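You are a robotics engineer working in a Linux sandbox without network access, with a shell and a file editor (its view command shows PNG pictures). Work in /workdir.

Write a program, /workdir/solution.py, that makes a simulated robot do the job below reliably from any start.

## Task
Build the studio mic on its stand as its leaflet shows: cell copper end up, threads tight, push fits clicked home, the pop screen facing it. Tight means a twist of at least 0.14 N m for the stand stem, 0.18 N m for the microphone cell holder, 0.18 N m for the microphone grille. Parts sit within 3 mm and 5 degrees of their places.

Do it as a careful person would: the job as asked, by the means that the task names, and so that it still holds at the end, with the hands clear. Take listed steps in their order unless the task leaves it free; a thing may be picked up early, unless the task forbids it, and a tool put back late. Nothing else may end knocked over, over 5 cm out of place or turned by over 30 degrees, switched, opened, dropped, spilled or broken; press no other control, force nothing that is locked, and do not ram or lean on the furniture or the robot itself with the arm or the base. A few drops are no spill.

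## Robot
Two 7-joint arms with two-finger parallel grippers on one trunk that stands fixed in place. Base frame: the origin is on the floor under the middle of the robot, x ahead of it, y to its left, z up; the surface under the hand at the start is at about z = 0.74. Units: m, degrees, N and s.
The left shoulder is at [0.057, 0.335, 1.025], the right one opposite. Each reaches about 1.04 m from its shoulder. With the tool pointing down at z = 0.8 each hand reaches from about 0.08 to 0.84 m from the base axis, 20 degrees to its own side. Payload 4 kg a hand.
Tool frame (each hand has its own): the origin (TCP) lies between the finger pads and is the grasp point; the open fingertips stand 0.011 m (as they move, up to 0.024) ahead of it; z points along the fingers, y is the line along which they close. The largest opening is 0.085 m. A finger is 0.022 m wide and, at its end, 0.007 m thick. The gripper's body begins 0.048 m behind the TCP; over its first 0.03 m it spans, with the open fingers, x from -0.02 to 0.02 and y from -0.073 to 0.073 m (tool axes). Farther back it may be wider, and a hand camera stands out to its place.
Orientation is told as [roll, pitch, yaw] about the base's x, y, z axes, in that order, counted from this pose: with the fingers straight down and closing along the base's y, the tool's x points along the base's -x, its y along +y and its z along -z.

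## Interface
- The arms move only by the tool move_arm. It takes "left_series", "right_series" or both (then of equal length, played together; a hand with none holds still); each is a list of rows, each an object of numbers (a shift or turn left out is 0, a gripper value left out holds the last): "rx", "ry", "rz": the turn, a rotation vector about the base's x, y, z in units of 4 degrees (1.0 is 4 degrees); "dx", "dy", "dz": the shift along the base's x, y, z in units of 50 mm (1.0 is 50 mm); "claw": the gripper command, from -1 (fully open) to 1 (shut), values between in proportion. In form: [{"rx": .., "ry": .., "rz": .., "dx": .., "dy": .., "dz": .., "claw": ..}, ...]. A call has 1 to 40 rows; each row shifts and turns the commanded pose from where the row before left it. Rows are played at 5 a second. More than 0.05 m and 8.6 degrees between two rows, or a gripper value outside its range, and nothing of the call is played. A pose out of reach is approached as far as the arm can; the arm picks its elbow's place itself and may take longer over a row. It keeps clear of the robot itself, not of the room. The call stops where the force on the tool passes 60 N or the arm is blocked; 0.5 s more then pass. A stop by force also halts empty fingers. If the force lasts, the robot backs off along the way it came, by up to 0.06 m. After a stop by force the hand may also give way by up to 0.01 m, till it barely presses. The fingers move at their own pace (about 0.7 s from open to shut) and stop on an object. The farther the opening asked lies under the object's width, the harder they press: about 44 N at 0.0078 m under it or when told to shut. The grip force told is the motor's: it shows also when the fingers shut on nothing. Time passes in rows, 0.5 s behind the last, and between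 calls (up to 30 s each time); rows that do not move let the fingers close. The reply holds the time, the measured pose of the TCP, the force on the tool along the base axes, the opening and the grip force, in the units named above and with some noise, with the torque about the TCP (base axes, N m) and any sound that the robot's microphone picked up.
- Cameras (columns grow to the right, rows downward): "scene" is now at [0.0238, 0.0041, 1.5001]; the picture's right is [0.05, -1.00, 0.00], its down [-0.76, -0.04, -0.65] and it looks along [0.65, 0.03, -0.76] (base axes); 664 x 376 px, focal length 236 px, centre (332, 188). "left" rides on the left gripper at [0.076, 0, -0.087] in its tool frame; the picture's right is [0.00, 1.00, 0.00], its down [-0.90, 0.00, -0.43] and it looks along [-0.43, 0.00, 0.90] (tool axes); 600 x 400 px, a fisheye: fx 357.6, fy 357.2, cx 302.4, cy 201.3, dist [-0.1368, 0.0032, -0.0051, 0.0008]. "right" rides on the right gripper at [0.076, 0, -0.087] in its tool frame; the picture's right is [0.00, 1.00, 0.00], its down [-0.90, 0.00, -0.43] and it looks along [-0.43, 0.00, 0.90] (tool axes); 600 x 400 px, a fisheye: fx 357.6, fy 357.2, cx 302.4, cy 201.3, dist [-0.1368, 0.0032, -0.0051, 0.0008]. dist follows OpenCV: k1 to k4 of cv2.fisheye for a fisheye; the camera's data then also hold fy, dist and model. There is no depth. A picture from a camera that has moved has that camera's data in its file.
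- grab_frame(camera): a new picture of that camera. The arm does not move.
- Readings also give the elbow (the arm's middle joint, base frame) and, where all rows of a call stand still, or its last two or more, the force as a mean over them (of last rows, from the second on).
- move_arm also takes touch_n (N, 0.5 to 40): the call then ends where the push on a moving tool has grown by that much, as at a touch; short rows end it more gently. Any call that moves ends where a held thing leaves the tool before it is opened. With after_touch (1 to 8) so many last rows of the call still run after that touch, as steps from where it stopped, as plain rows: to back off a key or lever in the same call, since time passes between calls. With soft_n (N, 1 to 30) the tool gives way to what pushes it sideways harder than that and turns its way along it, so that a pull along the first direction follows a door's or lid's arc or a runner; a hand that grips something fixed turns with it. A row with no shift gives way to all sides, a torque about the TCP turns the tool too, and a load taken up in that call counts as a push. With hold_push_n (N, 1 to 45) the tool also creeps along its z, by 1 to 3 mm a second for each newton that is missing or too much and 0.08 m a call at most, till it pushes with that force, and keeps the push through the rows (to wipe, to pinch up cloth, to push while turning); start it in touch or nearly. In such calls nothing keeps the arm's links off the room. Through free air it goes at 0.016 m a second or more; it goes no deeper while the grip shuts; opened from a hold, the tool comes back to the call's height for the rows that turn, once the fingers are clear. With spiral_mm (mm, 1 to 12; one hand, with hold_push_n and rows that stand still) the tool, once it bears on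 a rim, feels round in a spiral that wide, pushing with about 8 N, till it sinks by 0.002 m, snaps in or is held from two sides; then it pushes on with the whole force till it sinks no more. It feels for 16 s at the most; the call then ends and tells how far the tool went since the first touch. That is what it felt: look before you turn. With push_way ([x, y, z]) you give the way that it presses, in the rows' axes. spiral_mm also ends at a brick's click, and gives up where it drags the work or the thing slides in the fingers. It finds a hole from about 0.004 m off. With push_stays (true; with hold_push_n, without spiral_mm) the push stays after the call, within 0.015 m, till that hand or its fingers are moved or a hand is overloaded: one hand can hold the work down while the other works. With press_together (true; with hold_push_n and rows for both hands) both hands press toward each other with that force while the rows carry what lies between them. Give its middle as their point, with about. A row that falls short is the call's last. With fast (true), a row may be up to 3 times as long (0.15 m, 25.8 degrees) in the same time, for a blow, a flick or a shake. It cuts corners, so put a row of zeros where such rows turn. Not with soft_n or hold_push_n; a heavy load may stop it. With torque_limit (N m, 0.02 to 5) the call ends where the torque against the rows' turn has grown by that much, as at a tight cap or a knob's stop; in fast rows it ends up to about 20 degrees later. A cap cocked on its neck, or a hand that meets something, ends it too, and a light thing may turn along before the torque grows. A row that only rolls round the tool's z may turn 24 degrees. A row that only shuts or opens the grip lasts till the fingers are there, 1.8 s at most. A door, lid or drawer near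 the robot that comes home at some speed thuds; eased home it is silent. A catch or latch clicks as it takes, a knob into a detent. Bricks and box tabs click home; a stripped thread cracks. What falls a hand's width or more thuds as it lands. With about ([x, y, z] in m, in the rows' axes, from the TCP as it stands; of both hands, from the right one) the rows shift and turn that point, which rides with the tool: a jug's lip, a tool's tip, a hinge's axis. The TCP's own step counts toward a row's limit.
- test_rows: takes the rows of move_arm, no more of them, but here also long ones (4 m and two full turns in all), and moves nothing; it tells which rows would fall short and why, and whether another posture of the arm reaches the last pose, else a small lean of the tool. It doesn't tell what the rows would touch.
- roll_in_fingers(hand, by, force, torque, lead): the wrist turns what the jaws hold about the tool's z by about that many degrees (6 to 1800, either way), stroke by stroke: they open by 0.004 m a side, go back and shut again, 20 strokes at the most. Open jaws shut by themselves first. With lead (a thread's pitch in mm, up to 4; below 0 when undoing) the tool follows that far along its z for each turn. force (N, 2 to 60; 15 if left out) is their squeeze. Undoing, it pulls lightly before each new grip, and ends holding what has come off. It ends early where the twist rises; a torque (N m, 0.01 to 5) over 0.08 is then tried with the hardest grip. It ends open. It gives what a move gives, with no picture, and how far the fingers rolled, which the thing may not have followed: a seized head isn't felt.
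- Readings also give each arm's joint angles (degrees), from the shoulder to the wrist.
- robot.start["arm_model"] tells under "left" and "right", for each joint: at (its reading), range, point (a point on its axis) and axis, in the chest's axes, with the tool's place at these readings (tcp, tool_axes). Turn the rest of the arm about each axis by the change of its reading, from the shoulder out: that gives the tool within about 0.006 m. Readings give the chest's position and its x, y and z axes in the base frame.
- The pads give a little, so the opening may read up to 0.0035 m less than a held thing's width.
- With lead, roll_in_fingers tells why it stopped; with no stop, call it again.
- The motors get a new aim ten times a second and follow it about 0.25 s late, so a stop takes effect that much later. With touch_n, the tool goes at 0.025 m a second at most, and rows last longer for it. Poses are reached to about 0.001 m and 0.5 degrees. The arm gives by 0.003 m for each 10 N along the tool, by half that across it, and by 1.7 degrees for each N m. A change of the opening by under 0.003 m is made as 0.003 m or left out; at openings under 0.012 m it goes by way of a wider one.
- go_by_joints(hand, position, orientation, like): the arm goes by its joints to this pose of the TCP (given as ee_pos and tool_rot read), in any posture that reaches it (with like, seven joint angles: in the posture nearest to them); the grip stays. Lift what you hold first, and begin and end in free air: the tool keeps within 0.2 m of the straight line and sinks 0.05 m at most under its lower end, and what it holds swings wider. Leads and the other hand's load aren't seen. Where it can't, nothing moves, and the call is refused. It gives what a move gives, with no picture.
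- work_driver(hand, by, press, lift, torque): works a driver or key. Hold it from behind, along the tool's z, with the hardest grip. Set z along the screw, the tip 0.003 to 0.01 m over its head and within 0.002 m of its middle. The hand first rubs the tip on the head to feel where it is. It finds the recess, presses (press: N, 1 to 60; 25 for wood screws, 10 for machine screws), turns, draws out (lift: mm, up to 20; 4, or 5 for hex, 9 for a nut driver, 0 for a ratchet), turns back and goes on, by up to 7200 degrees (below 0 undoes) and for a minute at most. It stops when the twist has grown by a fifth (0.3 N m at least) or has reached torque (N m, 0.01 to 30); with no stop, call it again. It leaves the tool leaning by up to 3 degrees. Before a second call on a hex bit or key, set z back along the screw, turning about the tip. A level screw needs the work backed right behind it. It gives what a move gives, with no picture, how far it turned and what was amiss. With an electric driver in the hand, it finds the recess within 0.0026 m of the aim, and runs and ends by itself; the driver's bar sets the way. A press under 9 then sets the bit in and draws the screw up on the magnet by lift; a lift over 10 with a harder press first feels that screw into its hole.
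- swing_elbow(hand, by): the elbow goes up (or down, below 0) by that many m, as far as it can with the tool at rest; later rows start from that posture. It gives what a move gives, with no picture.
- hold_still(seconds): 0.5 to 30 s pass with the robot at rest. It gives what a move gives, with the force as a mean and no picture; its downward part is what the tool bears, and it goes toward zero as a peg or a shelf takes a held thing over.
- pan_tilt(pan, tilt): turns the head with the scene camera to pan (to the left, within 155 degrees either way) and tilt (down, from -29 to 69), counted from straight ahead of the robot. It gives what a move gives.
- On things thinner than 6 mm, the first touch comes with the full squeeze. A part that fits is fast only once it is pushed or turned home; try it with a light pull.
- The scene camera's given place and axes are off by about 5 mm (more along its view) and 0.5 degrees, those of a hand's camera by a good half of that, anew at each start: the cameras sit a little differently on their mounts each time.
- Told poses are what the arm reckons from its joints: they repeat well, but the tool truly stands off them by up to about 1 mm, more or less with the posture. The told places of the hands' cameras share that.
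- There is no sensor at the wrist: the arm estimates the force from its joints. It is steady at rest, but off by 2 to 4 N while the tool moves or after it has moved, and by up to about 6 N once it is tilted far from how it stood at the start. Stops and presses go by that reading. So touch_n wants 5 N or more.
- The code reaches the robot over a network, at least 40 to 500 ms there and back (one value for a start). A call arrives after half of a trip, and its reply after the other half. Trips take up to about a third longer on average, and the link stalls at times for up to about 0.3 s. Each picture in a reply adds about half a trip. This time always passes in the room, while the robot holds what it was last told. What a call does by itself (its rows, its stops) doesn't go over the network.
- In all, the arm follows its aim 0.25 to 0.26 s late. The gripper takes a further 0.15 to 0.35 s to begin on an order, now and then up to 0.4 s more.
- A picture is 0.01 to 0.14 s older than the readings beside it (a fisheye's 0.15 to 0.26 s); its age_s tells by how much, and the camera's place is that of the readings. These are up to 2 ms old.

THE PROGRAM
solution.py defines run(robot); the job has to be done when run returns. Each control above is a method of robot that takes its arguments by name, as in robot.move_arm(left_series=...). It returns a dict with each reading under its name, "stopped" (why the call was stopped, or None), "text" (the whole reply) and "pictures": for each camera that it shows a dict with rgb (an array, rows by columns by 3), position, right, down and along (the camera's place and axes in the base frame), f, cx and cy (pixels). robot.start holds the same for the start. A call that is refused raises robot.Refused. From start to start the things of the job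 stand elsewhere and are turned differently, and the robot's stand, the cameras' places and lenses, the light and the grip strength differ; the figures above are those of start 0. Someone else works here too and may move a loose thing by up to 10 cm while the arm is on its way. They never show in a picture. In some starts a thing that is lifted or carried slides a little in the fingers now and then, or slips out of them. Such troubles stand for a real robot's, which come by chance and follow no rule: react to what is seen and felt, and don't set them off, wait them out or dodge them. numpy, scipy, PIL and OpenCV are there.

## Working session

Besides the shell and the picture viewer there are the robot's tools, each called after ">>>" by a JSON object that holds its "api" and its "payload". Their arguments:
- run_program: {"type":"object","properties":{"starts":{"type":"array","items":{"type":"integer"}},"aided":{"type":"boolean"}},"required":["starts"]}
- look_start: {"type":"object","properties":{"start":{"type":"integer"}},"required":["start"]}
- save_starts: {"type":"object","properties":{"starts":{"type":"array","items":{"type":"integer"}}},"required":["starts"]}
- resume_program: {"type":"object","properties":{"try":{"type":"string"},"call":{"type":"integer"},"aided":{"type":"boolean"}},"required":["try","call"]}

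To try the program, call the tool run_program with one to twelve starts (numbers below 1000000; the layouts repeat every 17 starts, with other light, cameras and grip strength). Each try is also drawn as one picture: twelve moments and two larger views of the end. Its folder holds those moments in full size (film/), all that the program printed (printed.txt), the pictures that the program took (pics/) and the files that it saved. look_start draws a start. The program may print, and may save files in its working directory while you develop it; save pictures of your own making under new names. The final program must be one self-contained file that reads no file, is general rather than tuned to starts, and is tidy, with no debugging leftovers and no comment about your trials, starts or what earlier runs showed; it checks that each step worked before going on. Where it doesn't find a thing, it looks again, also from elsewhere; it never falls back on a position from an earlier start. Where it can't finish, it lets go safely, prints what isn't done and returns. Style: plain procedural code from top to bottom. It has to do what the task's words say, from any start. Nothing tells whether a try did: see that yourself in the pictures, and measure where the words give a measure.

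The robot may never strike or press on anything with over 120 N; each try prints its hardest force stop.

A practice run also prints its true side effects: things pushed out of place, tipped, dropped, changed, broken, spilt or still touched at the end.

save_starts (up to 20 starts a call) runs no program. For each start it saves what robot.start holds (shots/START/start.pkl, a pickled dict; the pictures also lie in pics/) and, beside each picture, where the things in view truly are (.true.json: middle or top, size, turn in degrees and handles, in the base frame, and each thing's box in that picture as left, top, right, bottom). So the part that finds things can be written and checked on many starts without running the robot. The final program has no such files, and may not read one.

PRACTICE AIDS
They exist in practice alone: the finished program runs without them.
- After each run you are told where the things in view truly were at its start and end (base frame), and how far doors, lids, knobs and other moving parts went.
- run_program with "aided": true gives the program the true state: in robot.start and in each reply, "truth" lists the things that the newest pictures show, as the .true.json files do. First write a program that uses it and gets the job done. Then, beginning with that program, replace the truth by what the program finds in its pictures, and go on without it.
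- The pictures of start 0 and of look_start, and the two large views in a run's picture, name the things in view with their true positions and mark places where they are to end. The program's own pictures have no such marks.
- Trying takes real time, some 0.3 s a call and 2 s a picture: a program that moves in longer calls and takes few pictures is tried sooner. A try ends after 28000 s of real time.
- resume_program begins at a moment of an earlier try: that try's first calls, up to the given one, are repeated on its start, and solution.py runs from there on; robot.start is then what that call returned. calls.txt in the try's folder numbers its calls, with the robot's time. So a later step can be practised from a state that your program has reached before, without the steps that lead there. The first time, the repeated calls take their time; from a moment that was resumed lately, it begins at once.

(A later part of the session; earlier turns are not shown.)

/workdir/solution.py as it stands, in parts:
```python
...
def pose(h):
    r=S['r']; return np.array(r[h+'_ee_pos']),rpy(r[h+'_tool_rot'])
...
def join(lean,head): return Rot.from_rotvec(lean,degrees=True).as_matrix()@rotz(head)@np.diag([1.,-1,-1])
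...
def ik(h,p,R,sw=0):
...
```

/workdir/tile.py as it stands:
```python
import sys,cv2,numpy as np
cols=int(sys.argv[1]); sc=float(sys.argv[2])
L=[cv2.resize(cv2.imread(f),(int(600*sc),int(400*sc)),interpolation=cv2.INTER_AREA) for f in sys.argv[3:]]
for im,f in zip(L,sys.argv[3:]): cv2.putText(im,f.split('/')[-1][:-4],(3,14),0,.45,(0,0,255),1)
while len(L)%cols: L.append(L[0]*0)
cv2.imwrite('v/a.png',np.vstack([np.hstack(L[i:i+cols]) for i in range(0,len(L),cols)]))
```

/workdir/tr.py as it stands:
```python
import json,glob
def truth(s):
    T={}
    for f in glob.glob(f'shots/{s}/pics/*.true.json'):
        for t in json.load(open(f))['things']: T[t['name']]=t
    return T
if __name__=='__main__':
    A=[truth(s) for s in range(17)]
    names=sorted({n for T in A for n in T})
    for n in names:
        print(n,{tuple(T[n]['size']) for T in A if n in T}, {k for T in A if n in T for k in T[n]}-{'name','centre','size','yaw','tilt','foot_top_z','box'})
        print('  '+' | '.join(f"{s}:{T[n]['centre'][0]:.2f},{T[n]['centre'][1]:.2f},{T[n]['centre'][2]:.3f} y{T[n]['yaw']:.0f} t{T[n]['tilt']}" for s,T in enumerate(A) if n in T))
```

View /workdir/v/a.png

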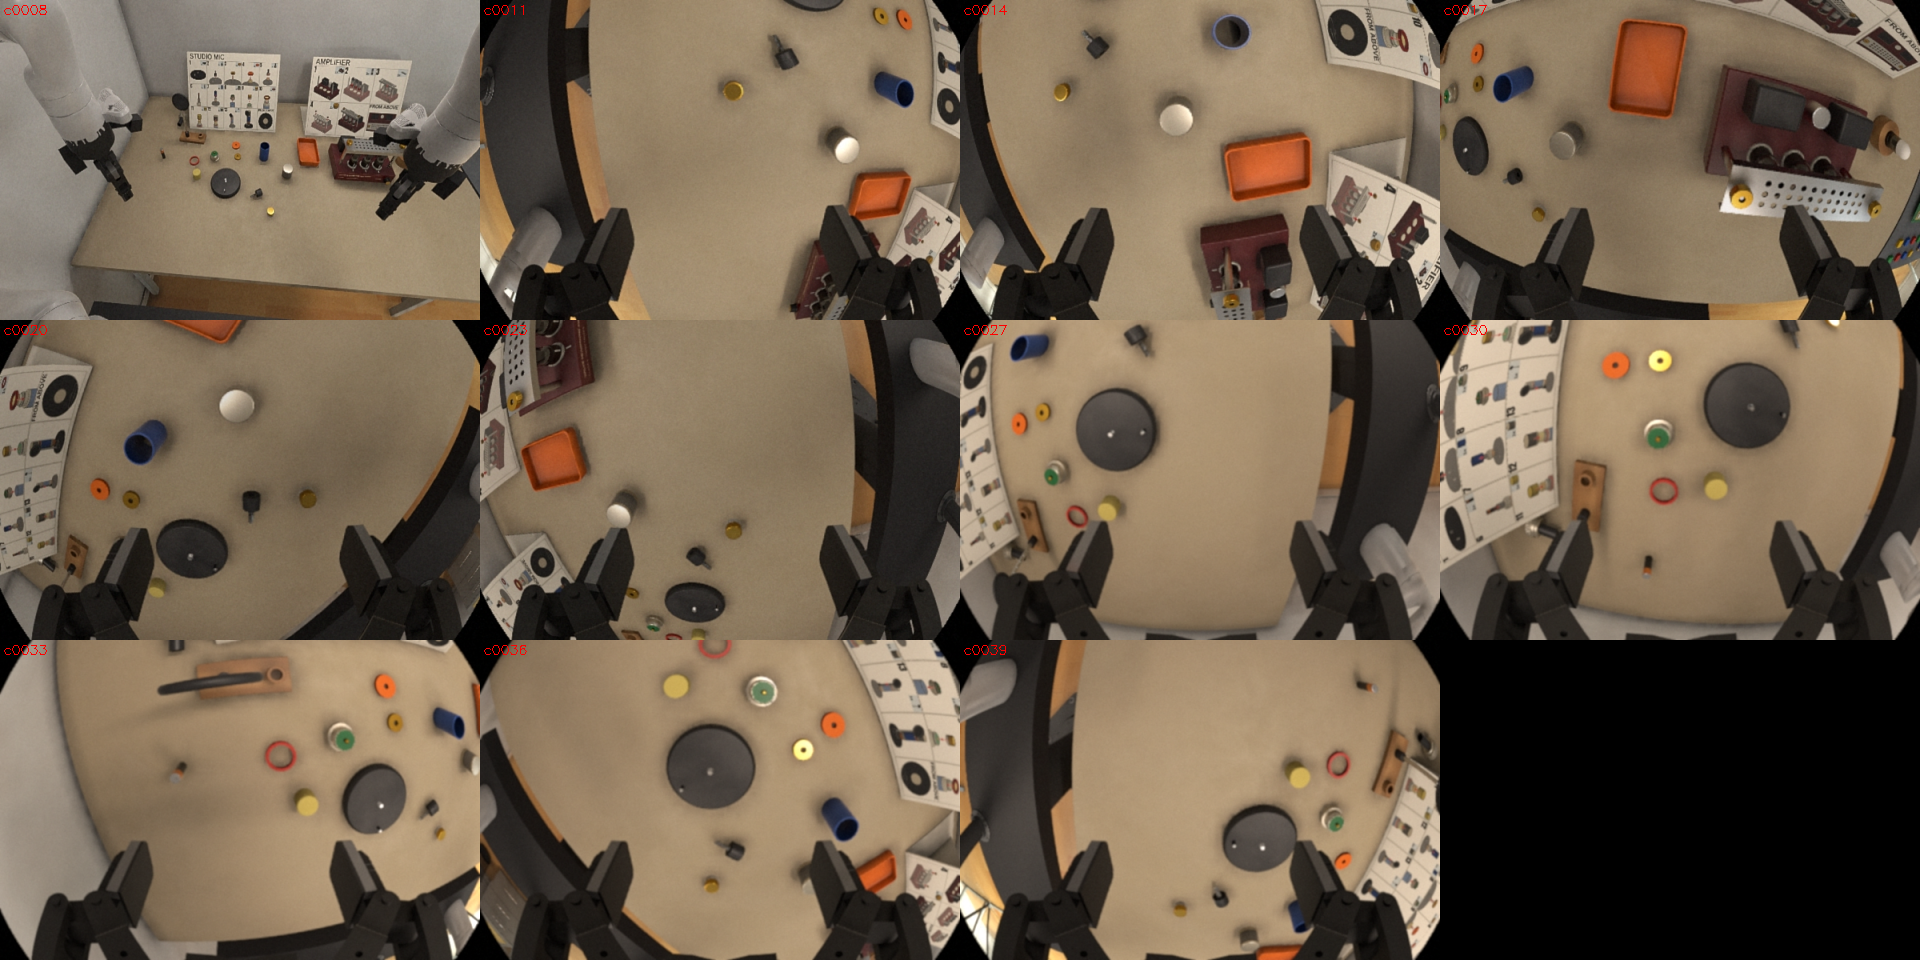

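```bash
cd /workdir; cat > src/a_head.py <<'EOF'
"""Builds the studio microphone on its stand, part by part in the order of its leaflet.

Every part is a stack of rings round one axis. The hand cameras find these shapes on the table, a
hand stands the part up and takes it from above, lines it up with the stand in one picture and
sets it on by touch. Lengths are in metres and angles in degrees, but in the tables, which are in mm.
"""
import itertools

import cv2
import numpy as np
from scipy.spatial.transform import Rotation

MM = 1e-3
UP = np.array([0.0, 0.0, 1.0])
FLAT = np.array([1.0, 1.0, 0.0])
TABLE = 0.74

SIDE = {'left': 1, 'right': -1}
SHOULDER = {hand: np.array([0.06, 0.33 * side, 1.025]) for hand, side in SIDE.items()}
UPPER_ARM, FOREARM, WRIST = 0.4208, 0.3143, 0.3096

NOW = {}      # the robot and its newest readings
EOF
cat > src/b_geometry.py <<'EOF'


# ---------------------------------------------------------------- geometry

def length(vector):
    return np.linalg.norm(vector, axis=-1)


def unit(vector):
    return vector / np.maximum(length(vector), 1e-12)[..., None]


def wrap(angle):
    return (angle + 180) % 360 - 180


def bearing(vector):
    return np.degrees(np.arctan2(vector[..., 1], vector[..., 0]))


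def towards(angle):
    """The level unit vector with this bearing."""
    angle = np.radians(angle)
    return np.stack([np.cos(angle), np.sin(angle), 0 * angle], axis=-1)


def turned(rotation_vector):
    return Rotation.from_rotvec(rotation_vector, degrees=True).as_matrix()


def angle_between(a, b):
    return np.degrees(np.arccos(np.clip(a @ b, -1, 1)))


def tool_axes(pose):
    """A pose is x, y, z, the lean about x and y, and the bearing of the hand's camera side."""
    return turned(pose[..., 3:] * FLAT) @ turned(pose[..., 3:] * UP) * [1, -1, -1]


def make_pose(hand, position, axes, roll=0.0):
    """The pose with these axes; its bearing is counted so that the wrist's roll is near `roll`."""
    lean = unit(np.cross(-UP, axes[:, 2])) * angle_between(-UP, axes[:, 2])
    near = bearing(position - SHOULDER[hand]) - SIDE[hand] * roll
    return np.r_[position, lean[:2], near + wrap(bearing(turned(-lean) @ axes[:, 0]) - near)]


def upright_pose(hand, position, heading):
    return make_pose(hand, np.asarray(position), tool_axes(np.r_[np.zeros(5), heading]))


def shifted(pose, shift):
    return pose + np.r_[shift, 0, 0, 0]


def arm_posture(hand, poses):
    """Wrist, elbow and the three wrist angles at these poses, with the elbow as high as it goes."""
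    axes = tool_axes(poses)
    wrist = poses[:, :3] - axes[:, :, 2] * WRIST - SHOULDER[hand]
    span, along = length(wrist)[:, None], unit(wrist)
    above = unit(UP - along * along[:, 2:])
    ahead = (UPPER_ARM ** 2 - FOREARM ** 2 + span ** 2) / (2 * span)
    elbow = along * ahead + above * np.sqrt(np.maximum(UPPER_ARM ** 2 - ahead ** 2, 0))
    forearm, hinge = unit(wrist - elbow), np.cross(above, along)
    local = np.stack([np.cross(hinge, forearm), hinge, forearm], axis=1) @ axes
    angles = np.degrees([np.arctan2(local[:, 1, 2], local[:, 0, 2]),
                         np.arccos(np.clip(local[:, 2, 2], -1, 1)),
                         np.arctan2(-local[:, 2, 1], local[:, 2, 0])])
    return wrist + SHOULDER[hand], elbow + SHOULDER[hand], angles


def fingertip(opening):
    """How far the fingertips stand ahead of the TCP."""
    return (23.5 - 12.5 * (max(opening - 0.02, 0) / 0.065) ** 2.2) * MM


def hand_boxes(opening):
    """Boxes in the tool frame, as ranges of x, y and z, that enclose the hand."""
    gap, end = opening / 2 / MM, fingertip(opening) / MM
    wide = 61 + 0.3 * gap
    boxes = [((-half, half), (side * gap, side * (gap + thick)), (end - back - 19, end - back))
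             for half, thick, back in ((11, 8, 0), (11, 15, 19), (18, 32, 38)) for side in (1, -1)]
    boxes += [((-20, 20), (side * 12, side * wide), (-95, end - 57)) for side in (1, -1)]
    boxes += [((-20, 20), (-12, 12), (-78, -48)), ((-54, 38), (-38, 38), (-125, -78)),
              ((62, 100), (-15, 15), (-112, -80)), ((38, 80), (-46, 46), (-168, -132)),
              ((-42, 42), (-42, 42), (-350, -125))]
    return np.array(boxes) * MM
EOF
cat > src/c_motion.py <<'EOF'


# ---------------------------------------------------------------- moving the hands

def call(control, **arguments):
    """Runs one of the robot's controls and keeps its readings."""
    try:
        NOW.update(getattr(NOW['robot'], control)(**arguments))
    except NOW['robot'].Refused as refusal:
        raise RuntimeError(f'{control} was refused: {refusal}') from None
    if 'left the tool' in NOW['text']:
        raise RuntimeError('it slipped out of the fingers')


def pose_now(hand):
    axes = Rotation.from_euler('xyz', NOW[hand + '_tool_rot'], degrees=True).as_matrix() * [-1, 1, -1]
    return make_pose(hand, np.array(NOW[hand + '_ee_pos']), axes, NOW[hand + '_joint angles'][6])


def opening_now(hand):
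    return NOW[hand + '_gripper_width']


def play(hand, poses, **options):
    """Plays the steps between these poses; tells whether the call was stopped."""
    axes = tool_axes(poses)
    turns = Rotation.from_matrix(axes[1:] @ axes[:-1].transpose(0, 2, 1)).as_rotvec(degrees=True)
    steps = np.c_[np.diff(poses[:, :3], axis=0) / 0.05, turns / 4]
    rows = [dict(zip(('dx', 'dy', 'dz', 'rx', 'ry', 'rz'), step)) for step in steps.tolist()]
    call('move_arm', **{hand + '_series': rows}, **options)
    return bool(NOW['stopped'])


def set_opening(hand, opening):
    call('move_arm', **{hand + '_series': [{'claw': float(np.clip(1 - opening / 0.0425, -1, 1))}]})


def keep_elbow_up(hand):
    """The elbow strays sideways while the wrist turns, and would meet what stands beside the table."""
    stray = np.array(NOW[hand + '_elbow']) - arm_posture(hand, pose_now(hand)[None])[1][0]
    outside = NOW[hand + '_elbow'][1] * SIDE[hand] > 0.33
    if length(stray) > (0.025 if outside else 0.06):
        call('swing_elbow', hand=hand, by=0.1)


def move(hand, goal):
    """Goes straight to a pose through free air, in pieces short enough to watch the elbow."""
    change = goal - pose_now(hand)
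    pieces = int(np.ceil(max(length(change[:3]) / 0.5, length(change[3:5]) / 14, abs(change[5]) / 48, 0.1)))
    for left in range(pieces, 0, -1):
        start = pose_now(hand)
        change = (goal - start) / left
        rows = max(length(change[:3]) / 0.035, (length(change[3:5]) + abs(change[5])) / 8.2, 1)
        if play(hand, np.linspace(start, start + change, int(np.ceil(rows)) + 1)):
            raise RuntimeError(f'the {hand} arm was stopped: {NOW["stopped"]}')
        keep_elbow_up(hand)
    miss = goal - pose_now(hand)
    if length(miss[:3]) > 6 * MM or length(miss[3:]) > 3:
        raise RuntimeError(f'the {hand} hand fell short of its aim')
EOF
cat > dev/s2.py <<'EOF'

import pickle
def run(robot):
    NOW.update(robot.start, robot=robot)
    pickle.dump(robot.start,open('start.pkl','wb'))
    park=lambda h: move(h,upright_pose(h,[0.33,SIDE[h]*0.31,1.08],-SIDE[h]*40))
    for h in ('right','left'):
        q=pose_now(h); p=np.array([0.40,SIDE[h]*0.29,1.09])
        move(h,np.r_[p,0,0,q[5]+bearing(p-SHOULDER[h])-bearing(q[:3]-SHOULDER[h])]); park(h)
    robot.grab_frame(camera='scene')
    for h in ('right','left'):
        s=SIDE[h]
        for x,y,lean,hd in ((.46,.06,0,-90),(.68,.14,10,-110),(.72,.28,22,-10),(.62,.14,0,70),(.47,.27,0,110)):
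            move(h,np.array([x,s*y,1.03,0,-lean,s*hd])); call('hold_still',seconds=.5); robot.grab_frame(camera=h)
        park(h)
EOF
cat src/a_head.py src/b_geometry.py src/c_motion.py dev/s2.py dev/log.py > solution.py; python - <<'EOF'
import solution as s, numpy as np, sys
sys.path.insert(0,'dev'); import lib0
for h,q in (('left',[.5,.1,.9,10,-20,40]),('right',[.4,-.1,.8,-30,-20,-70])):
    q=np.array(q,float); print(s.arm_posture(h,q[None])[1:], lib0.ik(h,q[:3],s.tool_axes(q)), np.abs(s.tool_axes(q)-lib0.join(np.r_[q[3:5],0],q[5])).max(), s.make_pose(h,q[:3],s.tool_axes(q)))
EOF
```

```text
(array([[0.21445931, 0.19953109, 1.39404312]]), array([[  30.44167849],
       [  43.62241366],
       [-101.56512678]])) (array([ 4.01871598e+01,  2.87170036e+01, -9.54166404e-15,  1.02652006e+02,
        3.04416785e+01,  4.36224137e+01, -1.01565127e+02]), array([0.21445931, 0.19953109, 1.39404312])) 0.0 [  0.5   0.1   0.9  10.  -20.   40. ]
(array([[ 0.2170557 , -0.0791436 ,  1.32412742]]), array([[-41.45255335],
       [ 54.15089799],
       [160.17968161]])) (array([ 5.79502182e+01,  4.46955469e+01, -6.36110936e-15,  1.05908053e+02,
        4.14525533e+01,  5.41508980e+01, -1.60179682e+02]), array([ 0.2170557 , -0.0791436 ,  1.32412742])) 0.0 [  0.4  -0.1   0.8 -30.  -20.  -70. ]
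```

>>> {"api": "run_program", "payload": {"starts": [34,35,36,37,38,39,40,41], "aided": true}}

```text
start 34: the program ran to its end; ended at 96 s after 59 calls; force stops 0; side effects: none; picture: runs/033_start34/film.png
truly, at the start (base frame, m): microphone stand base middle [0.561, 0.104, 0.755], turned -88.0 degrees; brass spacer middle [0.689, 0.064, 0.744], turned 156.0 degrees; orange rubber damper middle [0.748, 0.077, 0.744], turned -108.0 degrees; copper-topped cell middle [0.664, 0.394, 0.765], turned 29.0 degrees; red trim ring middle [0.655, 0.254, 0.744], turned 38.0 degrees; yellow foam liner middle [0.584, 0.227, 0.754], turned 160.0 degrees; stand stem middle [0.519, -0.021, 0.753], turned 119.0 degrees; microphone cell holder middle [0.861, 0.36, 0.761], turned 172.0 degrees; blue microphone sleeve middle [0.696, -0.053, 0.773], turned -95.0 degrees; microphone preamplifier middle [0.674, 0.165, 0.759], turned -3.0 degrees; microphone capsule middle [0.455, -0.078, 0.751], turned -41.0 degrees; microphone grille middle [0.614, -0.149, 0.763], turned -72.0 degrees; pop screen middle [0.776, 0.31, 0.855], turned -94.0 degrees; brass thumb nut middle [0.645, -0.363, 0.895], turned -90.0 degrees
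truly, at the end (base frame, m): microphone stand base middle [0.561, 0.104, 0.755], turned -88.0 degrees; brass spacer middle [0.689, 0.064, 0.744], turned 156.0 degrees; orange rubber damper middle [0.748, 0.077, 0.744], turned -108.0 degrees; copper-topped cell middle [0.664, 0.394, 0.765], turned 29.0 degrees; red trim ring middle [0.655, 0.254, 0.744], turned 38.0 degrees; yellow foam liner middle [0.584, 0.227, 0.754], turned 160.0 degrees; stand stem middle [0.519, -0.021, 0.753], turned 119.0 degrees; microphone cell holder middle [0.861, 0.36, 0.761], turned 172.0 degrees; blue microphone sleeve middle [0.696, -0.053, 0.773], turned -95.0 degrees; microphone preamplifier middle [0.674, 0.165, 0.759], turned -3.0 degrees; microphone capsule middle [0.455, -0.078, 0.751], turned -41.0 degrees; microphone grille middle [0.614, -0.149, 0.763], turned -72.0 degrees; pop screen middle [0.776, 0.31, 0.855], turned -94.0 degrees; brass thumb nut middle [0.645, -0.363, 0.895], turned -90.0 degrees; valve guard middle [0.645, -0.46, 0.881], turned -90.0 degrees; valve middle [0.645, -0.41, 0.828], turned -90.0 degrees

start 35: the program ran to its end; ended at 86 s after 60 calls; force stops 0; side effects: none; picture: runs/033_start35/film.png
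truly, at the start (base frame, m): microphone stand base middle [0.696, 0.018, 0.755], turned -175.0 degrees; brass spacer middle [0.508, 0.121, 0.744], turned 94.0 degrees; orange rubber damper middle [0.499, -0.036, 0.744], turned 42.0 degrees; copper-topped cell middle [0.445, 0.071, 0.765], turned 93.0 degrees; red trim ring middle [0.575, 0.335, 0.744], turned -94.0 degrees; yellow foam liner middle [0.473, 0.203, 0.754], turned -74.0 degrees; stand stem middle [0.71, -0.096, 0.753], turned 138.0 degrees; microphone cell holder middle [0.699, -0.175, 0.761], turned -176.0 degrees; blue microphone sleeve middle [0.44, -0.144, 0.761], turned 70.0 degrees; microphone preamplifier middle [0.674, 0.251, 0.759], turned 159.0 degrees; microphone capsule middle [0.584, 0.012, 0.751], turned 110.0 degrees; microphone grille middle [0.38, 0.013, 0.763], turned -143.0 degrees; pop screen middle [0.594, 0.215, 0.855], turned -86.0 degrees; peg board middle [0.596, 0.19, 0.754], turned -86.0 degrees; brass thumb nut middle [0.595, -0.463, 0.895], turned -90.0 degrees
truly, at the end (base frame, m): microphone stand base middle [0.696, 0.018, 0.755], turned -175.0 degrees; brass spacer middle [0.508, 0.121, 0.744], turned 94.0 degrees; orange rubber damper middle [0.499, -0.036, 0.744], turned 42.0 degrees; copper-topped cell middle [0.445, 0.071, 0.765], turned 93.0 degrees; red trim ring middle [0.575, 0.335, 0.744], turned -94.0 degrees; yellow foam liner middle [0.473, 0.203, 0.754], turned -74.0 degrees; stand stem middle [0.71, -0.096, 0.753], turned 138.0 degrees; microphone cell holder middle [0.699, -0.175, 0.761], turned -176.0 degrees; blue microphone sleeve middle [0.44, -0.144, 0.761], turned 70.0 degrees; microphone preamplifier middle [0.674, 0.251, 0.759], turned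 159.0 degrees; microphone capsule middle [0.584, 0.012, 0.751], turned 110.0 degrees; microphone grille middle [0.38, 0.013, 0.763], turned -143.0 degrees; pop screen middle [0.594, 0.215, 0.855], turned -86.0 degrees; brass thumb nut middle [0.595, -0.463, 0.895], turned -90.0 degrees; valve guard middle [0.595, -0.56, 0.881], turned -90.0 degrees; valve middle [0.595, -0.51, 0.828], turned -90.0 degrees

start 36: the program ran to its end; ended at 80 s after 60 calls; force stops 0; side effects: none; picture: runs/033_start36/film.png
truly, at the start (base frame, m): microphone stand base middle [0.624, 0.016, 0.755], turned -90.0 degrees; brass spacer middle [0.461, -0.047, 0.744], turned -5.0 degrees; orange rubber damper middle [0.511, 0.143, 0.744], turned -3.0 degrees; copper-topped cell middle [0.432, 0.187, 0.765], turned -107.0 degrees; red trim ring middle [0.623, 0.149, 0.744], turned 6.0 degrees; yellow foam liner middle [0.624, -0.13, 0.754], turned 5.0 degrees; stand stem middle [0.413, -0.232, 0.753], turned -98.0 degrees; microphone cell holder middle [0.522, 0.007, 0.761], turned -90.0 degrees; blue microphone sleeve middle [0.532, -0.225, 0.761], turned -164.0 degrees; microphone preamplifier middle [0.606, 0.274, 0.759], turned 96.0 degrees; microphone capsule middle [0.675, -0.118, 0.751], turned -68.0 degrees; microphone grille middle [0.654, -0.228, 0.763], turned 65.0 degrees; pop screen middle [0.702, 0.251, 0.855], turned -84.0 degrees; peg board middle [0.705, 0.226, 0.754], turned -84.0 degrees; brass thumb nut middle [0.595, -0.463, 0.895], turned -90.0 degrees
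truly, at the end (base frame, m): microphone stand base middle [0.624, 0.016, 0.755], turned -90.0 degrees; brass spacer middle [0.461, -0.047, 0.744], turned -5.0 degrees; orange rubber damper middle [0.511, 0.143, 0.744], turned -3.0 degrees; copper-topped cell middle [0.432, 0.187, 0.765], turned -107.0 degrees; red trim ring middle [0.623, 0.149, 0.744], turned 6.0 degrees; yellow foam liner middle [0.624, -0.13, 0.754], turned 5.0 degrees; stand stem middle [0.413, -0.232, 0.753], turned -98.0 degrees; microphone cell holder middle [0.522, 0.007, 0.761], turned -90.0 degrees; blue microphone sleeve middle [0.532, -0.225, 0.761], turned -164.0 degrees; microphone preamplifier middle [0.606, 0.274, 0.759], turned 96.0 degrees; microphone capsule middle [0.675, -0.118, 0.751], turned -68.0 degrees; microphone grille middle [0.654, -0.228, 0.763], turned 65.0 degrees; pop screen middle [0.702, 0.251, 0.855], turned -84.0 degrees; brass thumb nut middle [0.595, -0.463, 0.895], turned -90.0 degrees; valve guard middle [0.595, -0.56, 0.881], turned -90.0 degrees; valve middle [0.595, -0.51, 0.828], turned -90.0 degrees

start 37: the program ran to its end; ended at 89 s after 59 calls; force stops 0; side effects: none; picture: runs/033_start37/film.png
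truly, at the start (base frame, m): microphone stand base middle [0.667, 0.015, 0.755], turned -76.0 degrees; brass spacer middle [0.416, 0.175, 0.744], turned 70.0 degrees; orange rubber damper middle [0.541, -0.035, 0.744], turned -160.0 degrees; copper-topped cell middle [0.427, 0.087, 0.765], turned 103.0 degrees; red trim ring middle [0.376, 0.095, 0.744], turned 0.0 degrees; yellow foam liner middle [0.66, -0.223, 0.754], turned 71.0 degrees; stand stem middle [0.639, -0.127, 0.753], turned -149.0 degrees; microphone cell holder middle [0.533, 0.122, 0.761], turned -170.0 degrees; blue microphone sleeve middle [0.427, 0.02, 0.761], turned 169.0 degrees; microphone preamplifier middle [0.523, 0.266, 0.759], turned -170.0 degrees; microphone capsule middle [0.544, -0.136, 0.751], turned 172.0 degrees; microphone grille middle [0.574, -0.232, 0.763], turned -32.0 degrees; pop screen middle [0.643, 0.259, 0.855], turned -89.0 degrees; peg board middle [0.644, 0.234, 0.754], turned -89.0 degrees
truly, at the end (base frame, m): microphone stand base middle [0.667, 0.015, 0.755], turned -76.0 degrees; brass spacer middle [0.416, 0.175, 0.744], turned 70.0 degrees; orange rubber damper middle [0.541, -0.035, 0.744], turned -160.0 degrees; copper-topped cell middle [0.427, 0.087, 0.765], turned 103.0 degrees; red trim ring middle [0.376, 0.095, 0.744], turned 0.0 degrees; yellow foam liner middle [0.66, -0.223, 0.754], turned 71.0 degrees; stand stem middle [0.639, -0.127, 0.753], turned -149.0 degrees; microphone cell holder middle [0.533, 0.122, 0.761], turned -170.0 degrees; blue microphone sleeve middle [0.427, 0.02, 0.761], turned 169.0 degrees; microphone preamplifier middle [0.523, 0.266, 0.759], turned -170.0 degrees; microphone capsule middle [0.544, -0.136, 0.751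], turned 172.0 degrees; microphone grille middle [0.574, -0.232, 0.763], turned -32.0 degrees; pop screen middle [0.643, 0.259, 0.855], turned -89.0 degrees; brass thumb nut middle [0.595, -0.463, 0.895], turned -90.0 degrees; valve guard middle [0.595, -0.56, 0.881], turned -90.0 degrees; valve middle [0.595, -0.51, 0.828], turned -90.0 degrees

start 38: the program ran to its end; ended at 86 s after 60 calls; force stops 0; side effects: none; picture: runs/033_start38/film.png
truly, at the start (base frame, m): microphone stand base middle [0.637, 0.02, 0.755], turned -90.0 degrees; brass spacer middle [0.508, 0.235, 0.744], turned -144.0 degrees; orange rubber damper middle [0.537, -0.155, 0.744], turned -88.0 degrees; copper-topped cell middle [0.442, -0.011, 0.765], turned -128.0 degrees; red trim ring middle [0.679, 0.294, 0.744], turned -179.0 degrees; yellow foam liner middle [0.366, -0.115, 0.754], turned -102.0 degrees; stand stem middle [0.726, -0.088, 0.753], turned -154.0 degrees; microphone cell holder middle [0.409, 0.075, 0.761], turned -103.0 degrees; blue microphone sleeve middle [0.495, 0.13, 0.761], turned -28.0 degrees; microphone preamplifier middle [0.499, 0.028, 0.759], turned 126.0 degrees; microphone capsule middle [0.489, -0.089, 0.751], turned 103.0 degrees; microphone grille middle [0.617, -0.119, 0.763], turned 21.0 degrees; pop screen middle [0.649, 0.203, 0.855], turned -98.0 degrees; peg board middle [0.646, 0.178, 0.754], turned -98.0 degrees
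truly, at the end (base frame, m): microphone stand base middle [0.637, 0.02, 0.755], turned -90.0 degrees; brass spacer middle [0.508, 0.235, 0.744], turned -144.0 degrees; orange rubber damper middle [0.537, -0.155, 0.744], turned -88.0 degrees; copper-topped cell middle [0.442, -0.011, 0.765], turned -128.0 degrees; red trim ring middle [0.679, 0.294, 0.744], turned -179.0 degrees; yellow foam liner middle [0.366, -0.115, 0.754], turned -102.0 degrees; stand stem middle [0.726, -0.088, 0.753], turned -154.0 degrees; microphone cell holder middle [0.409, 0.075, 0.761], turned -103.0 degrees; blue microphone sleeve middle [0.495, 0.13, 0.761], turned -28.0 degrees; microphone preamplifier middle [0.499, 0.028, 0.759], turned 126.0 degrees; microphone capsule middle [0.489, -0.089, 0.751], turned 103.0 degrees; microphone grille middle [0.617, -0.119, 0.763], turned 21.0 degrees; pop screen middle [0.649, 0.203, 0.855], turned -98.0 degrees; brass thumb nut middle [0.595, -0.463, 0.895], turned -90.0 degrees; valve guard middle [0.595, -0.56, 0.881], turned -90.0 degrees; valve middle [0.595, -0.51, 0.828], turned -90.0 degrees

start 39: the program ran to its end; ended at 98 s after 66 calls; force stops 0; side effects: none; picture: runs/033_start39/film.png
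truly, at the start (base frame, m): microphone stand base middle [0.647, 0.007, 0.755], turned -83.0 degrees; brass spacer middle [0.449, 0.09, 0.744], turned 121.0 degrees; orange rubber damper middle [0.489, 0.018, 0.744], turned -100.0 degrees; copper-topped cell middle [0.492, 0.05, 0.765], turned -71.0 degrees; red trim ring middle [0.472, 0.163, 0.744], turned -97.0 degrees; yellow foam liner middle [0.491, -0.048, 0.754], turned -35.0 degrees; stand stem middle [0.527, -0.143, 0.753], turned -132.0 degrees; microphone cell holder middle [0.602, 0.314, 0.761], turned -169.0 degrees; blue microphone sleeve middle [0.531, -0.273, 0.761], turned 39.0 degrees; microphone preamplifier middle [0.511, 0.271, 0.759], turned -10.0 degrees; microphone capsule middle [0.706, -0.093, 0.751], turned -78.0 degrees; microphone grille middle [0.408, -0.123, 0.763], turned -1.0 degrees; pop screen middle [0.69, 0.206, 0.855], turned -95.0 degrees; peg board middle [0.688, 0.181, 0.754], turned -95.0 degrees
truly, at the end (base frame, m): microphone stand base middle [0.647, 0.007, 0.755], turned -83.0 degrees; brass spacer middle [0.449, 0.09, 0.744], turned 121.0 degrees; orange rubber damper middle [0.489, 0.018, 0.744], turned -100.0 degrees; copper-topped cell middle [0.492, 0.05, 0.765], turned -71.0 degrees; red trim ring middle [0.472, 0.163, 0.744], turned -97.0 degrees; yellow foam liner middle [0.491, -0.048, 0.754], turned -35.0 degrees; stand stem middle [0.527, -0.143, 0.753], turned -132.0 degrees; microphone cell holder middle [0.602, 0.314, 0.761], turned -169.0 degrees; blue microphone sleeve middle [0.531, -0.273, 0.761], turned 39.0 degrees; microphone preamplifier middle [0.511, 0.271, 0.759], turned -10.0 degrees; microphone capsule middle [0.706, -0.093,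 0.751], turned -78.0 degrees; microphone grille middle [0.408, -0.123, 0.763], turned -1.0 degrees; pop screen middle [0.69, 0.206, 0.855], turned -95.0 degrees; brass thumb nut middle [0.595, -0.463, 0.895], turned -90.0 degrees; valve guard middle [0.595, -0.56, 0.881], turned -90.0 degrees; valve middle [0.595, -0.51, 0.828], turned -90.0 degrees

start 40: the program ran to its end; ended at 84 s after 62 calls; force stops 0; side effects: none; picture: runs/033_start40/film.png
truly, at the start (base frame, m): microphone stand base middle [0.651, 0.081, 0.755], turned -88.0 degrees; brass spacer middle [0.578, -0.049, 0.744], turned 173.0 degrees; orange rubber damper middle [0.437, -0.028, 0.744], turned 148.0 degrees; copper-topped cell middle [0.599, 0.355, 0.765], turned 125.0 degrees; red trim ring middle [0.688, 0.385, 0.744], turned -141.0 degrees; yellow foam liner middle [0.699, -0.05, 0.754], turned -35.0 degrees; stand stem middle [0.706, -0.134, 0.753], turned 128.0 degrees; microphone cell holder middle [0.613, 0.232, 0.761], turned -87.0 degrees; blue microphone sleeve middle [0.538, 0.153, 0.761], turned -16.0 degrees; microphone preamplifier middle [0.538, 0.329, 0.759], turned 10.0 degrees; microphone capsule middle [0.434, -0.148, 0.751], turned 122.0 degrees; microphone grille middle [0.594, -0.201, 0.763], turned -6.0 degrees; pop screen middle [0.703, 0.251, 0.855], turned -84.0 degrees; brass thumb nut middle [0.595, -0.413, 0.895], turned -90.0 degrees; orange tray middle [0.677, -0.3, 0.754], turned -90.0 degrees; peg board middle [0.706, 0.226, 0.754], turned -84.0 degrees
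truly, at the end (base frame, m): microphone stand base middle [0.651, 0.081, 0.755], turned -88.0 degrees; brass spacer middle [0.578, -0.049, 0.744], turned 173.0 degrees; orange rubber damper middle [0.437, -0.028, 0.744], turned 148.0 degrees; copper-topped cell middle [0.599, 0.355, 0.765], turned 125.0 degrees; red trim ring middle [0.688, 0.385, 0.744], turned -141.0 degrees; yellow foam liner middle [0.699, -0.05, 0.754], turned -35.0 degrees; stand stem middle [0.706, -0.134, 0.753], turned 128.0 degrees; microphone cell holder middle [0.613, 0.232, 0.761], turned -87.0 degrees; blue microphone sleeve middle [0.538, 0.153, 0.761], turned -16.0 degrees; microphone preamplifier middle [0.538, 0.329, 0.759], turned 10.0 degrees; microphone capsule middle [0.434, -0.148, 0.751], turned 122.0 degrees; microphone grille middle [0.594, -0.201, 0.763], turned -6.0 degrees; pop screen middle [0.703, 0.251, 0.855], turned -84.0 degrees; brass thumb nut middle [0.595, -0.413, 0.895], turned -90.0 degrees; valve guard middle [0.595, -0.51, 0.881], turned -90.0 degrees; valve middle [0.595, -0.46, 0.828], turned -90.0 degrees

start 41: the program ran to its end; ended at 80 s after 60 calls; force stops 0; side effects: none; picture: runs/033_start41/film.png
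truly, at the start (base frame, m): microphone stand base middle [0.665, 0.074, 0.755], turned -102.0 degrees; brass spacer middle [0.572, 0.381, 0.744], turned -59.0 degrees; orange rubber damper middle [0.532, 0.09, 0.744], turned -12.0 degrees; copper-topped cell middle [0.447, 0.107, 0.765], turned 83.0 degrees; red trim ring middle [0.625, 0.215, 0.744], turned 26.0 degrees; yellow foam liner middle [0.439, 0.175, 0.754], turned 10.0 degrees; stand stem middle [0.683, -0.096, 0.753], turned 29.0 degrees; microphone cell holder middle [0.58, 0.293, 0.761], turned 22.0 degrees; blue microphone sleeve middle [0.529, 0.184, 0.761], turned -57.0 degrees; microphone preamplifier middle [0.457, -0.017, 0.759], turned -136.0 degrees; microphone capsule middle [0.393, -0.025, 0.751], turned -143.0 degrees; microphone grille middle [0.614, -0.194, 0.763], turned 42.0 degrees; pop screen middle [0.701, 0.259, 0.855], turned -91.0 degrees; brass thumb nut middle [0.595, -0.413, 0.895], turned -90.0 degrees; peg board middle [0.701, 0.234, 0.754], turned -91.0 degrees; valve middle [0.595, -0.46, 0.828], turned -90.0 degrees
truly, at the end (base frame, m): microphone stand base middle [0.665, 0.074, 0.755], turned -102.0 degrees; brass spacer middle [0.572, 0.381, 0.744], turned -59.0 degrees; orange rubber damper middle [0.532, 0.09, 0.744], turned -12.0 degrees; copper-topped cell middle [0.447, 0.107, 0.765], turned 83.0 degrees; red trim ring middle [0.625, 0.215, 0.744], turned 26.0 degrees; yellow foam liner middle [0.439, 0.175, 0.754], turned 10.0 degrees; stand stem middle [0.683, -0.096, 0.753], turned 29.0 degrees; microphone cell holder middle [0.58, 0.293, 0.761], turned 22.0 degrees; blue microphone sleeve middle [0.529, 0.184, 0.761], turned -57.0 degrees; microphone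 preamplifier middle [0.457, -0.017, 0.759], turned -136.0 degrees; microphone capsule middle [0.393, -0.025, 0.751], turned -143.0 degrees; microphone grille middle [0.614, -0.194, 0.763], turned 42.0 degrees; pop screen middle [0.701, 0.259, 0.855], turned -91.0 degrees; brass thumb nut middle [0.595, -0.413, 0.895], turned -90.0 degrees; valve guard middle [0.595, -0.51, 0.881], turned -90.0 degrees; valve middle [0.595, -0.46, 0.828], turned -90.0 degrees
```

>>> {"api": "run_program", "payload": {"starts": [42,45,48,49], "aided": true}}

```text
start 42: the program ran to its end; ended at 93 s after 59 calls; force stops 0; side effects: none; picture: runs/034_start42/film.png
truly, at the start (base frame, m): microphone stand base middle [0.432, -0.208, 0.755], turned 107.0 degrees; brass spacer middle [0.66, 0.005, 0.744], turned 14.0 degrees; orange rubber damper middle [0.543, -0.046, 0.744], turned 75.0 degrees; copper-topped cell middle [0.536, 0.133, 0.765], turned -96.0 degrees; red trim ring middle [0.471, 0.054, 0.744], turned -137.0 degrees; yellow foam liner middle [0.717, -0.004, 0.754], turned 36.0 degrees; stand stem middle [0.751, -0.091, 0.753], turned 104.0 degrees; microphone cell holder middle [0.427, 0.19, 0.761], turned 40.0 degrees; blue microphone sleeve middle [0.62, 0.143, 0.761], turned -46.0 degrees; microphone preamplifier middle [0.575, 0.231, 0.759], turned 30.0 degrees; microphone capsule middle [0.62, -0.109, 0.751], turned 40.0 degrees; microphone grille middle [0.698, -0.245, 0.763], turned -143.0 degrees; pop screen middle [0.726, 0.223, 0.855], turned -80.0 degrees
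truly, at the end (base frame, m): microphone stand base middle [0.432, -0.208, 0.755], turned 107.0 degrees; brass spacer middle [0.66, 0.005, 0.744], turned 14.0 degrees; orange rubber damper middle [0.543, -0.046, 0.744], turned 75.0 degrees; copper-topped cell middle [0.536, 0.133, 0.765], turned -96.0 degrees; red trim ring middle [0.471, 0.054, 0.744], turned -137.0 degrees; yellow foam liner middle [0.717, -0.004, 0.754], turned 36.0 degrees; stand stem middle [0.751, -0.091, 0.753], turned 104.0 degrees; microphone cell holder middle [0.427, 0.19, 0.761], turned 40.0 degrees; blue microphone sleeve middle [0.62, 0.143, 0.761], turned -46.0 degrees; microphone preamplifier middle [0.575, 0.231, 0.759], turned 30.0 degrees; microphone capsule middle [0.62, -0.109, 0.751], turned 40.0 degrees; microphone grille middle [0.698, -0.245, 0.763], turned -143.0 degrees; pop screen middle [0.726, 0.223, 0.855], turned -80.0 degrees; brass thumb nut middle [0.645, -0.463, 0.895], turned -90.0 degrees; valve guard middle [0.645, -0.56, 0.881], turned -90.0 degrees; valve middle [0.645, -0.51, 0.828], turned -90.0 degrees

start 45: the program ran to its end; ended at 86 s after 62 calls; force stops 0; side effects: none; picture: runs/034_start45/film.png
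truly, at the start (base frame, m): microphone stand base middle [0.628, -0.008, 0.755], turned -83.0 degrees; brass spacer middle [0.484, 0.108, 0.744], turned 118.0 degrees; orange rubber damper middle [0.404, 0.008, 0.744], turned 67.0 degrees; copper-topped cell middle [0.757, 0.184, 0.765], turned -91.0 degrees; red trim ring middle [0.51, -0.122, 0.744], turned 118.0 degrees; yellow foam liner middle [0.738, 0.078, 0.754], turned 83.0 degrees; stand stem middle [0.658, -0.151, 0.753], turned 114.0 degrees; microphone cell holder middle [0.505, -0.017, 0.761], turned 7.0 degrees; blue microphone sleeve middle [0.577, 0.121, 0.761], turned -114.0 degrees; microphone preamplifier middle [0.465, 0.191, 0.759], turned -161.0 degrees; microphone capsule middle [0.712, -0.214, 0.751], turned -51.0 degrees; microphone grille middle [0.563, -0.288, 0.763], turned 11.0 degrees; pop screen middle [0.707, 0.205, 0.855], turned -90.0 degrees; peg board middle [0.707, 0.18, 0.754], turned -90.0 degrees; brass thumb nut middle [0.595, -0.463, 0.895], turned -90.0 degrees
truly, at the end (base frame, m): microphone stand base middle [0.628, -0.008, 0.755], turned -83.0 degrees; brass spacer middle [0.484, 0.108, 0.744], turned 118.0 degrees; orange rubber damper middle [0.404, 0.008, 0.744], turned 67.0 degrees; copper-topped cell middle [0.757, 0.184, 0.765], turned -91.0 degrees; red trim ring middle [0.51, -0.122, 0.744], turned 118.0 degrees; yellow foam liner middle [0.738, 0.078, 0.754], turned 83.0 degrees; stand stem middle [0.658, -0.151, 0.753], turned 114.0 degrees; microphone cell holder middle [0.505, -0.017, 0.761], turned 7.0 degrees; blue microphone sleeve middle [0.577, 0.121, 0.761], turned -114.0 degrees; microphone preamplifier middle [0.465, 0.191, 0.759],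 turned -161.0 degrees; microphone capsule middle [0.712, -0.214, 0.751], turned -51.0 degrees; microphone grille middle [0.563, -0.288, 0.763], turned 11.0 degrees; pop screen middle [0.707, 0.205, 0.855], turned -90.0 degrees; brass thumb nut middle [0.595, -0.463, 0.895], turned -90.0 degrees; valve guard middle [0.595, -0.56, 0.881], turned -90.0 degrees; valve middle [0.595, -0.51, 0.828], turned -90.0 degrees

start 48: the program ran to its end; ended at 86 s after 61 calls; force stops 0; side effects: none; picture: runs/034_start48/film.png
truly, at the start (base frame, m): microphone stand base middle [0.637, 0.02, 0.755], turned -90.0 degrees; brass spacer middle [0.682, -0.079, 0.744], turned -43.0 degrees; orange rubber damper middle [0.526, -0.092, 0.744], turned -84.0 degrees; copper-topped cell middle [0.753, -0.028, 0.765], turned 56.0 degrees; red trim ring middle [0.733, 0.208, 0.744], turned -174.0 degrees; yellow foam liner middle [0.567, -0.289, 0.754], turned 7.0 degrees; stand stem middle [0.684, -0.159, 0.753], turned 170.0 degrees; microphone cell holder middle [0.337, 0.087, 0.761], turned 1.0 degrees; blue microphone sleeve middle [0.564, -0.183, 0.761], turned 147.0 degrees; microphone preamplifier middle [0.466, 0.104, 0.759], turned -88.0 degrees; microphone capsule middle [0.522, 0.065, 0.751], turned -3.0 degrees; microphone grille middle [0.718, -0.259, 0.763], turned 84.0 degrees; pop screen middle [0.628, 0.213, 0.855], turned -120.0 degrees; peg board middle [0.616, 0.191, 0.754], turned -120.0 degrees; brass thumb nut middle [0.595, -0.463, 0.895], turned -90.0 degrees; orange tray middle [0.677, -0.35, 0.754], turned -90.0 degrees
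truly, at the end (base frame, m): microphone stand base middle [0.637, 0.02, 0.755], turned -90.0 degrees; brass spacer middle [0.682, -0.079, 0.744], turned -43.0 degrees; orange rubber damper middle [0.526, -0.092, 0.744], turned -84.0 degrees; copper-topped cell middle [0.753, -0.028, 0.765], turned 56.0 degrees; red trim ring middle [0.733, 0.208, 0.744], turned -174.0 degrees; yellow foam liner middle [0.567, -0.289, 0.754], turned 7.0 degrees; stand stem middle [0.684, -0.159, 0.753], turned 170.0 degrees; microphone cell holder middle [0.337, 0.087, 0.761], turned 1.0 degrees; blue microphone sleeve middle [0.564, -0.183, 0.761], turned 147.0 degrees; microphone preamplifier middle [0.466, 0.104, 0.759], turned -88.0 degrees; microphone capsule middle [0.522, 0.065, 0.751], turned -3.0 degrees; microphone grille middle [0.718, -0.259, 0.763], turned 84.0 degrees; pop screen middle [0.628, 0.213, 0.855], turned -120.0 degrees; brass thumb nut middle [0.595, -0.463, 0.895], turned -90.0 degrees; valve guard middle [0.595, -0.56, 0.881], turned -90.0 degrees; valve middle [0.595, -0.51, 0.828], turned -90.0 degrees

start 49: the program ran to its end; ended at 89 s after 60 calls; force stops 0; side effects: none; picture: runs/034_start49/film.png
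truly, at the start (base frame, m): microphone stand base middle [0.59, 0.06, 0.755], turned -13.0 degrees; brass spacer middle [0.471, 0.09, 0.744], turned -51.0 degrees; orange rubber damper middle [0.534, -0.175, 0.744], turned -98.0 degrees; copper-topped cell middle [0.607, -0.118, 0.747], turned -71.0 degrees; red trim ring middle [0.656, -0.102, 0.744], turned -128.0 degrees; yellow foam liner middle [0.446, 0.215, 0.754], turned 48.0 degrees; stand stem middle [0.625, -0.22, 0.753], turned 83.0 degrees; microphone cell holder middle [0.419, -0.013, 0.761], turned -109.0 degrees; blue microphone sleeve middle [0.737, 0.02, 0.761], turned -106.0 degrees; microphone preamplifier middle [0.612, 0.183, 0.759], turned 77.0 degrees; microphone capsule middle [0.716, -0.146, 0.751], turned 2.0 degrees; microphone grille middle [0.459, -0.243, 0.763], turned -66.0 degrees; pop screen middle [0.712, 0.248, 0.855], turned -97.0 degrees; brass thumb nut middle [0.595, -0.463, 0.895], turned -90.0 degrees; orange tray middle [0.677, -0.35, 0.754], turned -90.0 degrees
truly, at the end (base frame, m): microphone stand base middle [0.59, 0.06, 0.755], turned -13.0 degrees; brass spacer middle [0.471, 0.09, 0.744], turned -51.0 degrees; orange rubber damper middle [0.534, -0.175, 0.744], turned -98.0 degrees; copper-topped cell middle [0.607, -0.118, 0.747], turned -71.0 degrees; red trim ring middle [0.656, -0.102, 0.744], turned -128.0 degrees; yellow foam liner middle [0.446, 0.215, 0.754], turned 48.0 degrees; stand stem middle [0.625, -0.22, 0.753], turned 83.0 degrees; microphone cell holder middle [0.419, -0.013, 0.761], turned -109.0 degrees; blue microphone sleeve middle [0.737, 0.02, 0.761], turned -106.0 degrees; microphone preamplifier middle [0.612, 0.183, 0.759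], turned 77.0 degrees; microphone capsule middle [0.716, -0.146, 0.751], turned 2.0 degrees; microphone grille middle [0.459, -0.243, 0.763], turned -66.0 degrees; pop screen middle [0.712, 0.248, 0.855], turned -97.0 degrees; brass thumb nut middle [0.595, -0.463, 0.895], turned -90.0 degrees; valve guard middle [0.595, -0.56, 0.881], turned -90.0 degrees; valve middle [0.595, -0.51, 0.828], turned -90.0 degrees
```

```bash
cd /workdir; python tile.py 4 0.8 runs/033_start39/c0*.png; grep -ho 'ey0\.[0-9]*' runs/033_*/log.txt | sort | uniq -c | tail -5; python dev/geo.py >/tmp/geo.txt; cp v/a.png v/geo.png;  python tile.py 4 0.8 runs/033_start39/c0*.png; cat /tmp/geo.txt
```

```text
     12 ey0.37
      3 ey0.38
      2 ey0.39
      3 ey0.40
      1 ey0.49
10 0.862 [ 0.43  0.49 -2.2   0.12 -0.12  0.11 -2.33]
7 0.702 [ 0.61  1.4  -2.7   0.4  -0.15  0.17 -2.31]
5 0.597 [ 0.81  1.72 -2.59  0.49 -0.22  0.14 -2.39]
3 0.408 [ 0.48  1.36 -3.81  0.38 -0.08  0.1  -1.19]
2.5 0.384 [ 0.37  1.76 -4.62  0.5  -0.04  0.07 -0.72]
2 0.36 [ 0.3   1.96 -4.74  0.56 -0.02  0.06 -0.69]
2 0.363 [ 0.31  1.91 -4.6   0.54 -0.02  0.06 -0.79]
2 0.358 [ 0.28  2.01 -4.71  0.58 -0.01  0.06 -0.72]
base [-0.7  0.4 -1.1  0. ] [61.5 12.8 14.3 61.6  3.5 28.2]
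stem [-0.3  1.  -1.6  0.3] [12.6 10.6 21.6  3.7 47.2  4.1]
holder [-1.2  1.3 -1.8 -0.1] [21.1 11.1 17.2 18.4 24.1 10.2 59.   3.2  7.5]
preamplifier [-0.5  0.1 -0.3  0. ] [17.7  4.  20.7 10.3 16.1 27.1 14.1 28.9  2.6 34.6]
capsule [-0.2  1.2 -1.8  0. ] [12.   9.3 12.1 21.8]
grille [-0.6  1.2 -0.9  0. ] [20.8  8.6 41.8 46.9]
liner [-0.6  0.4 -0.5  0. ] [15.8 28. ]
sleeve [-0.8 -0.1 -1.6  1.9] [20.5 65.5 18.6]
cell [-0.8  0.5 -1.1  0. ] [ 6.7 32.8 47.7]
```

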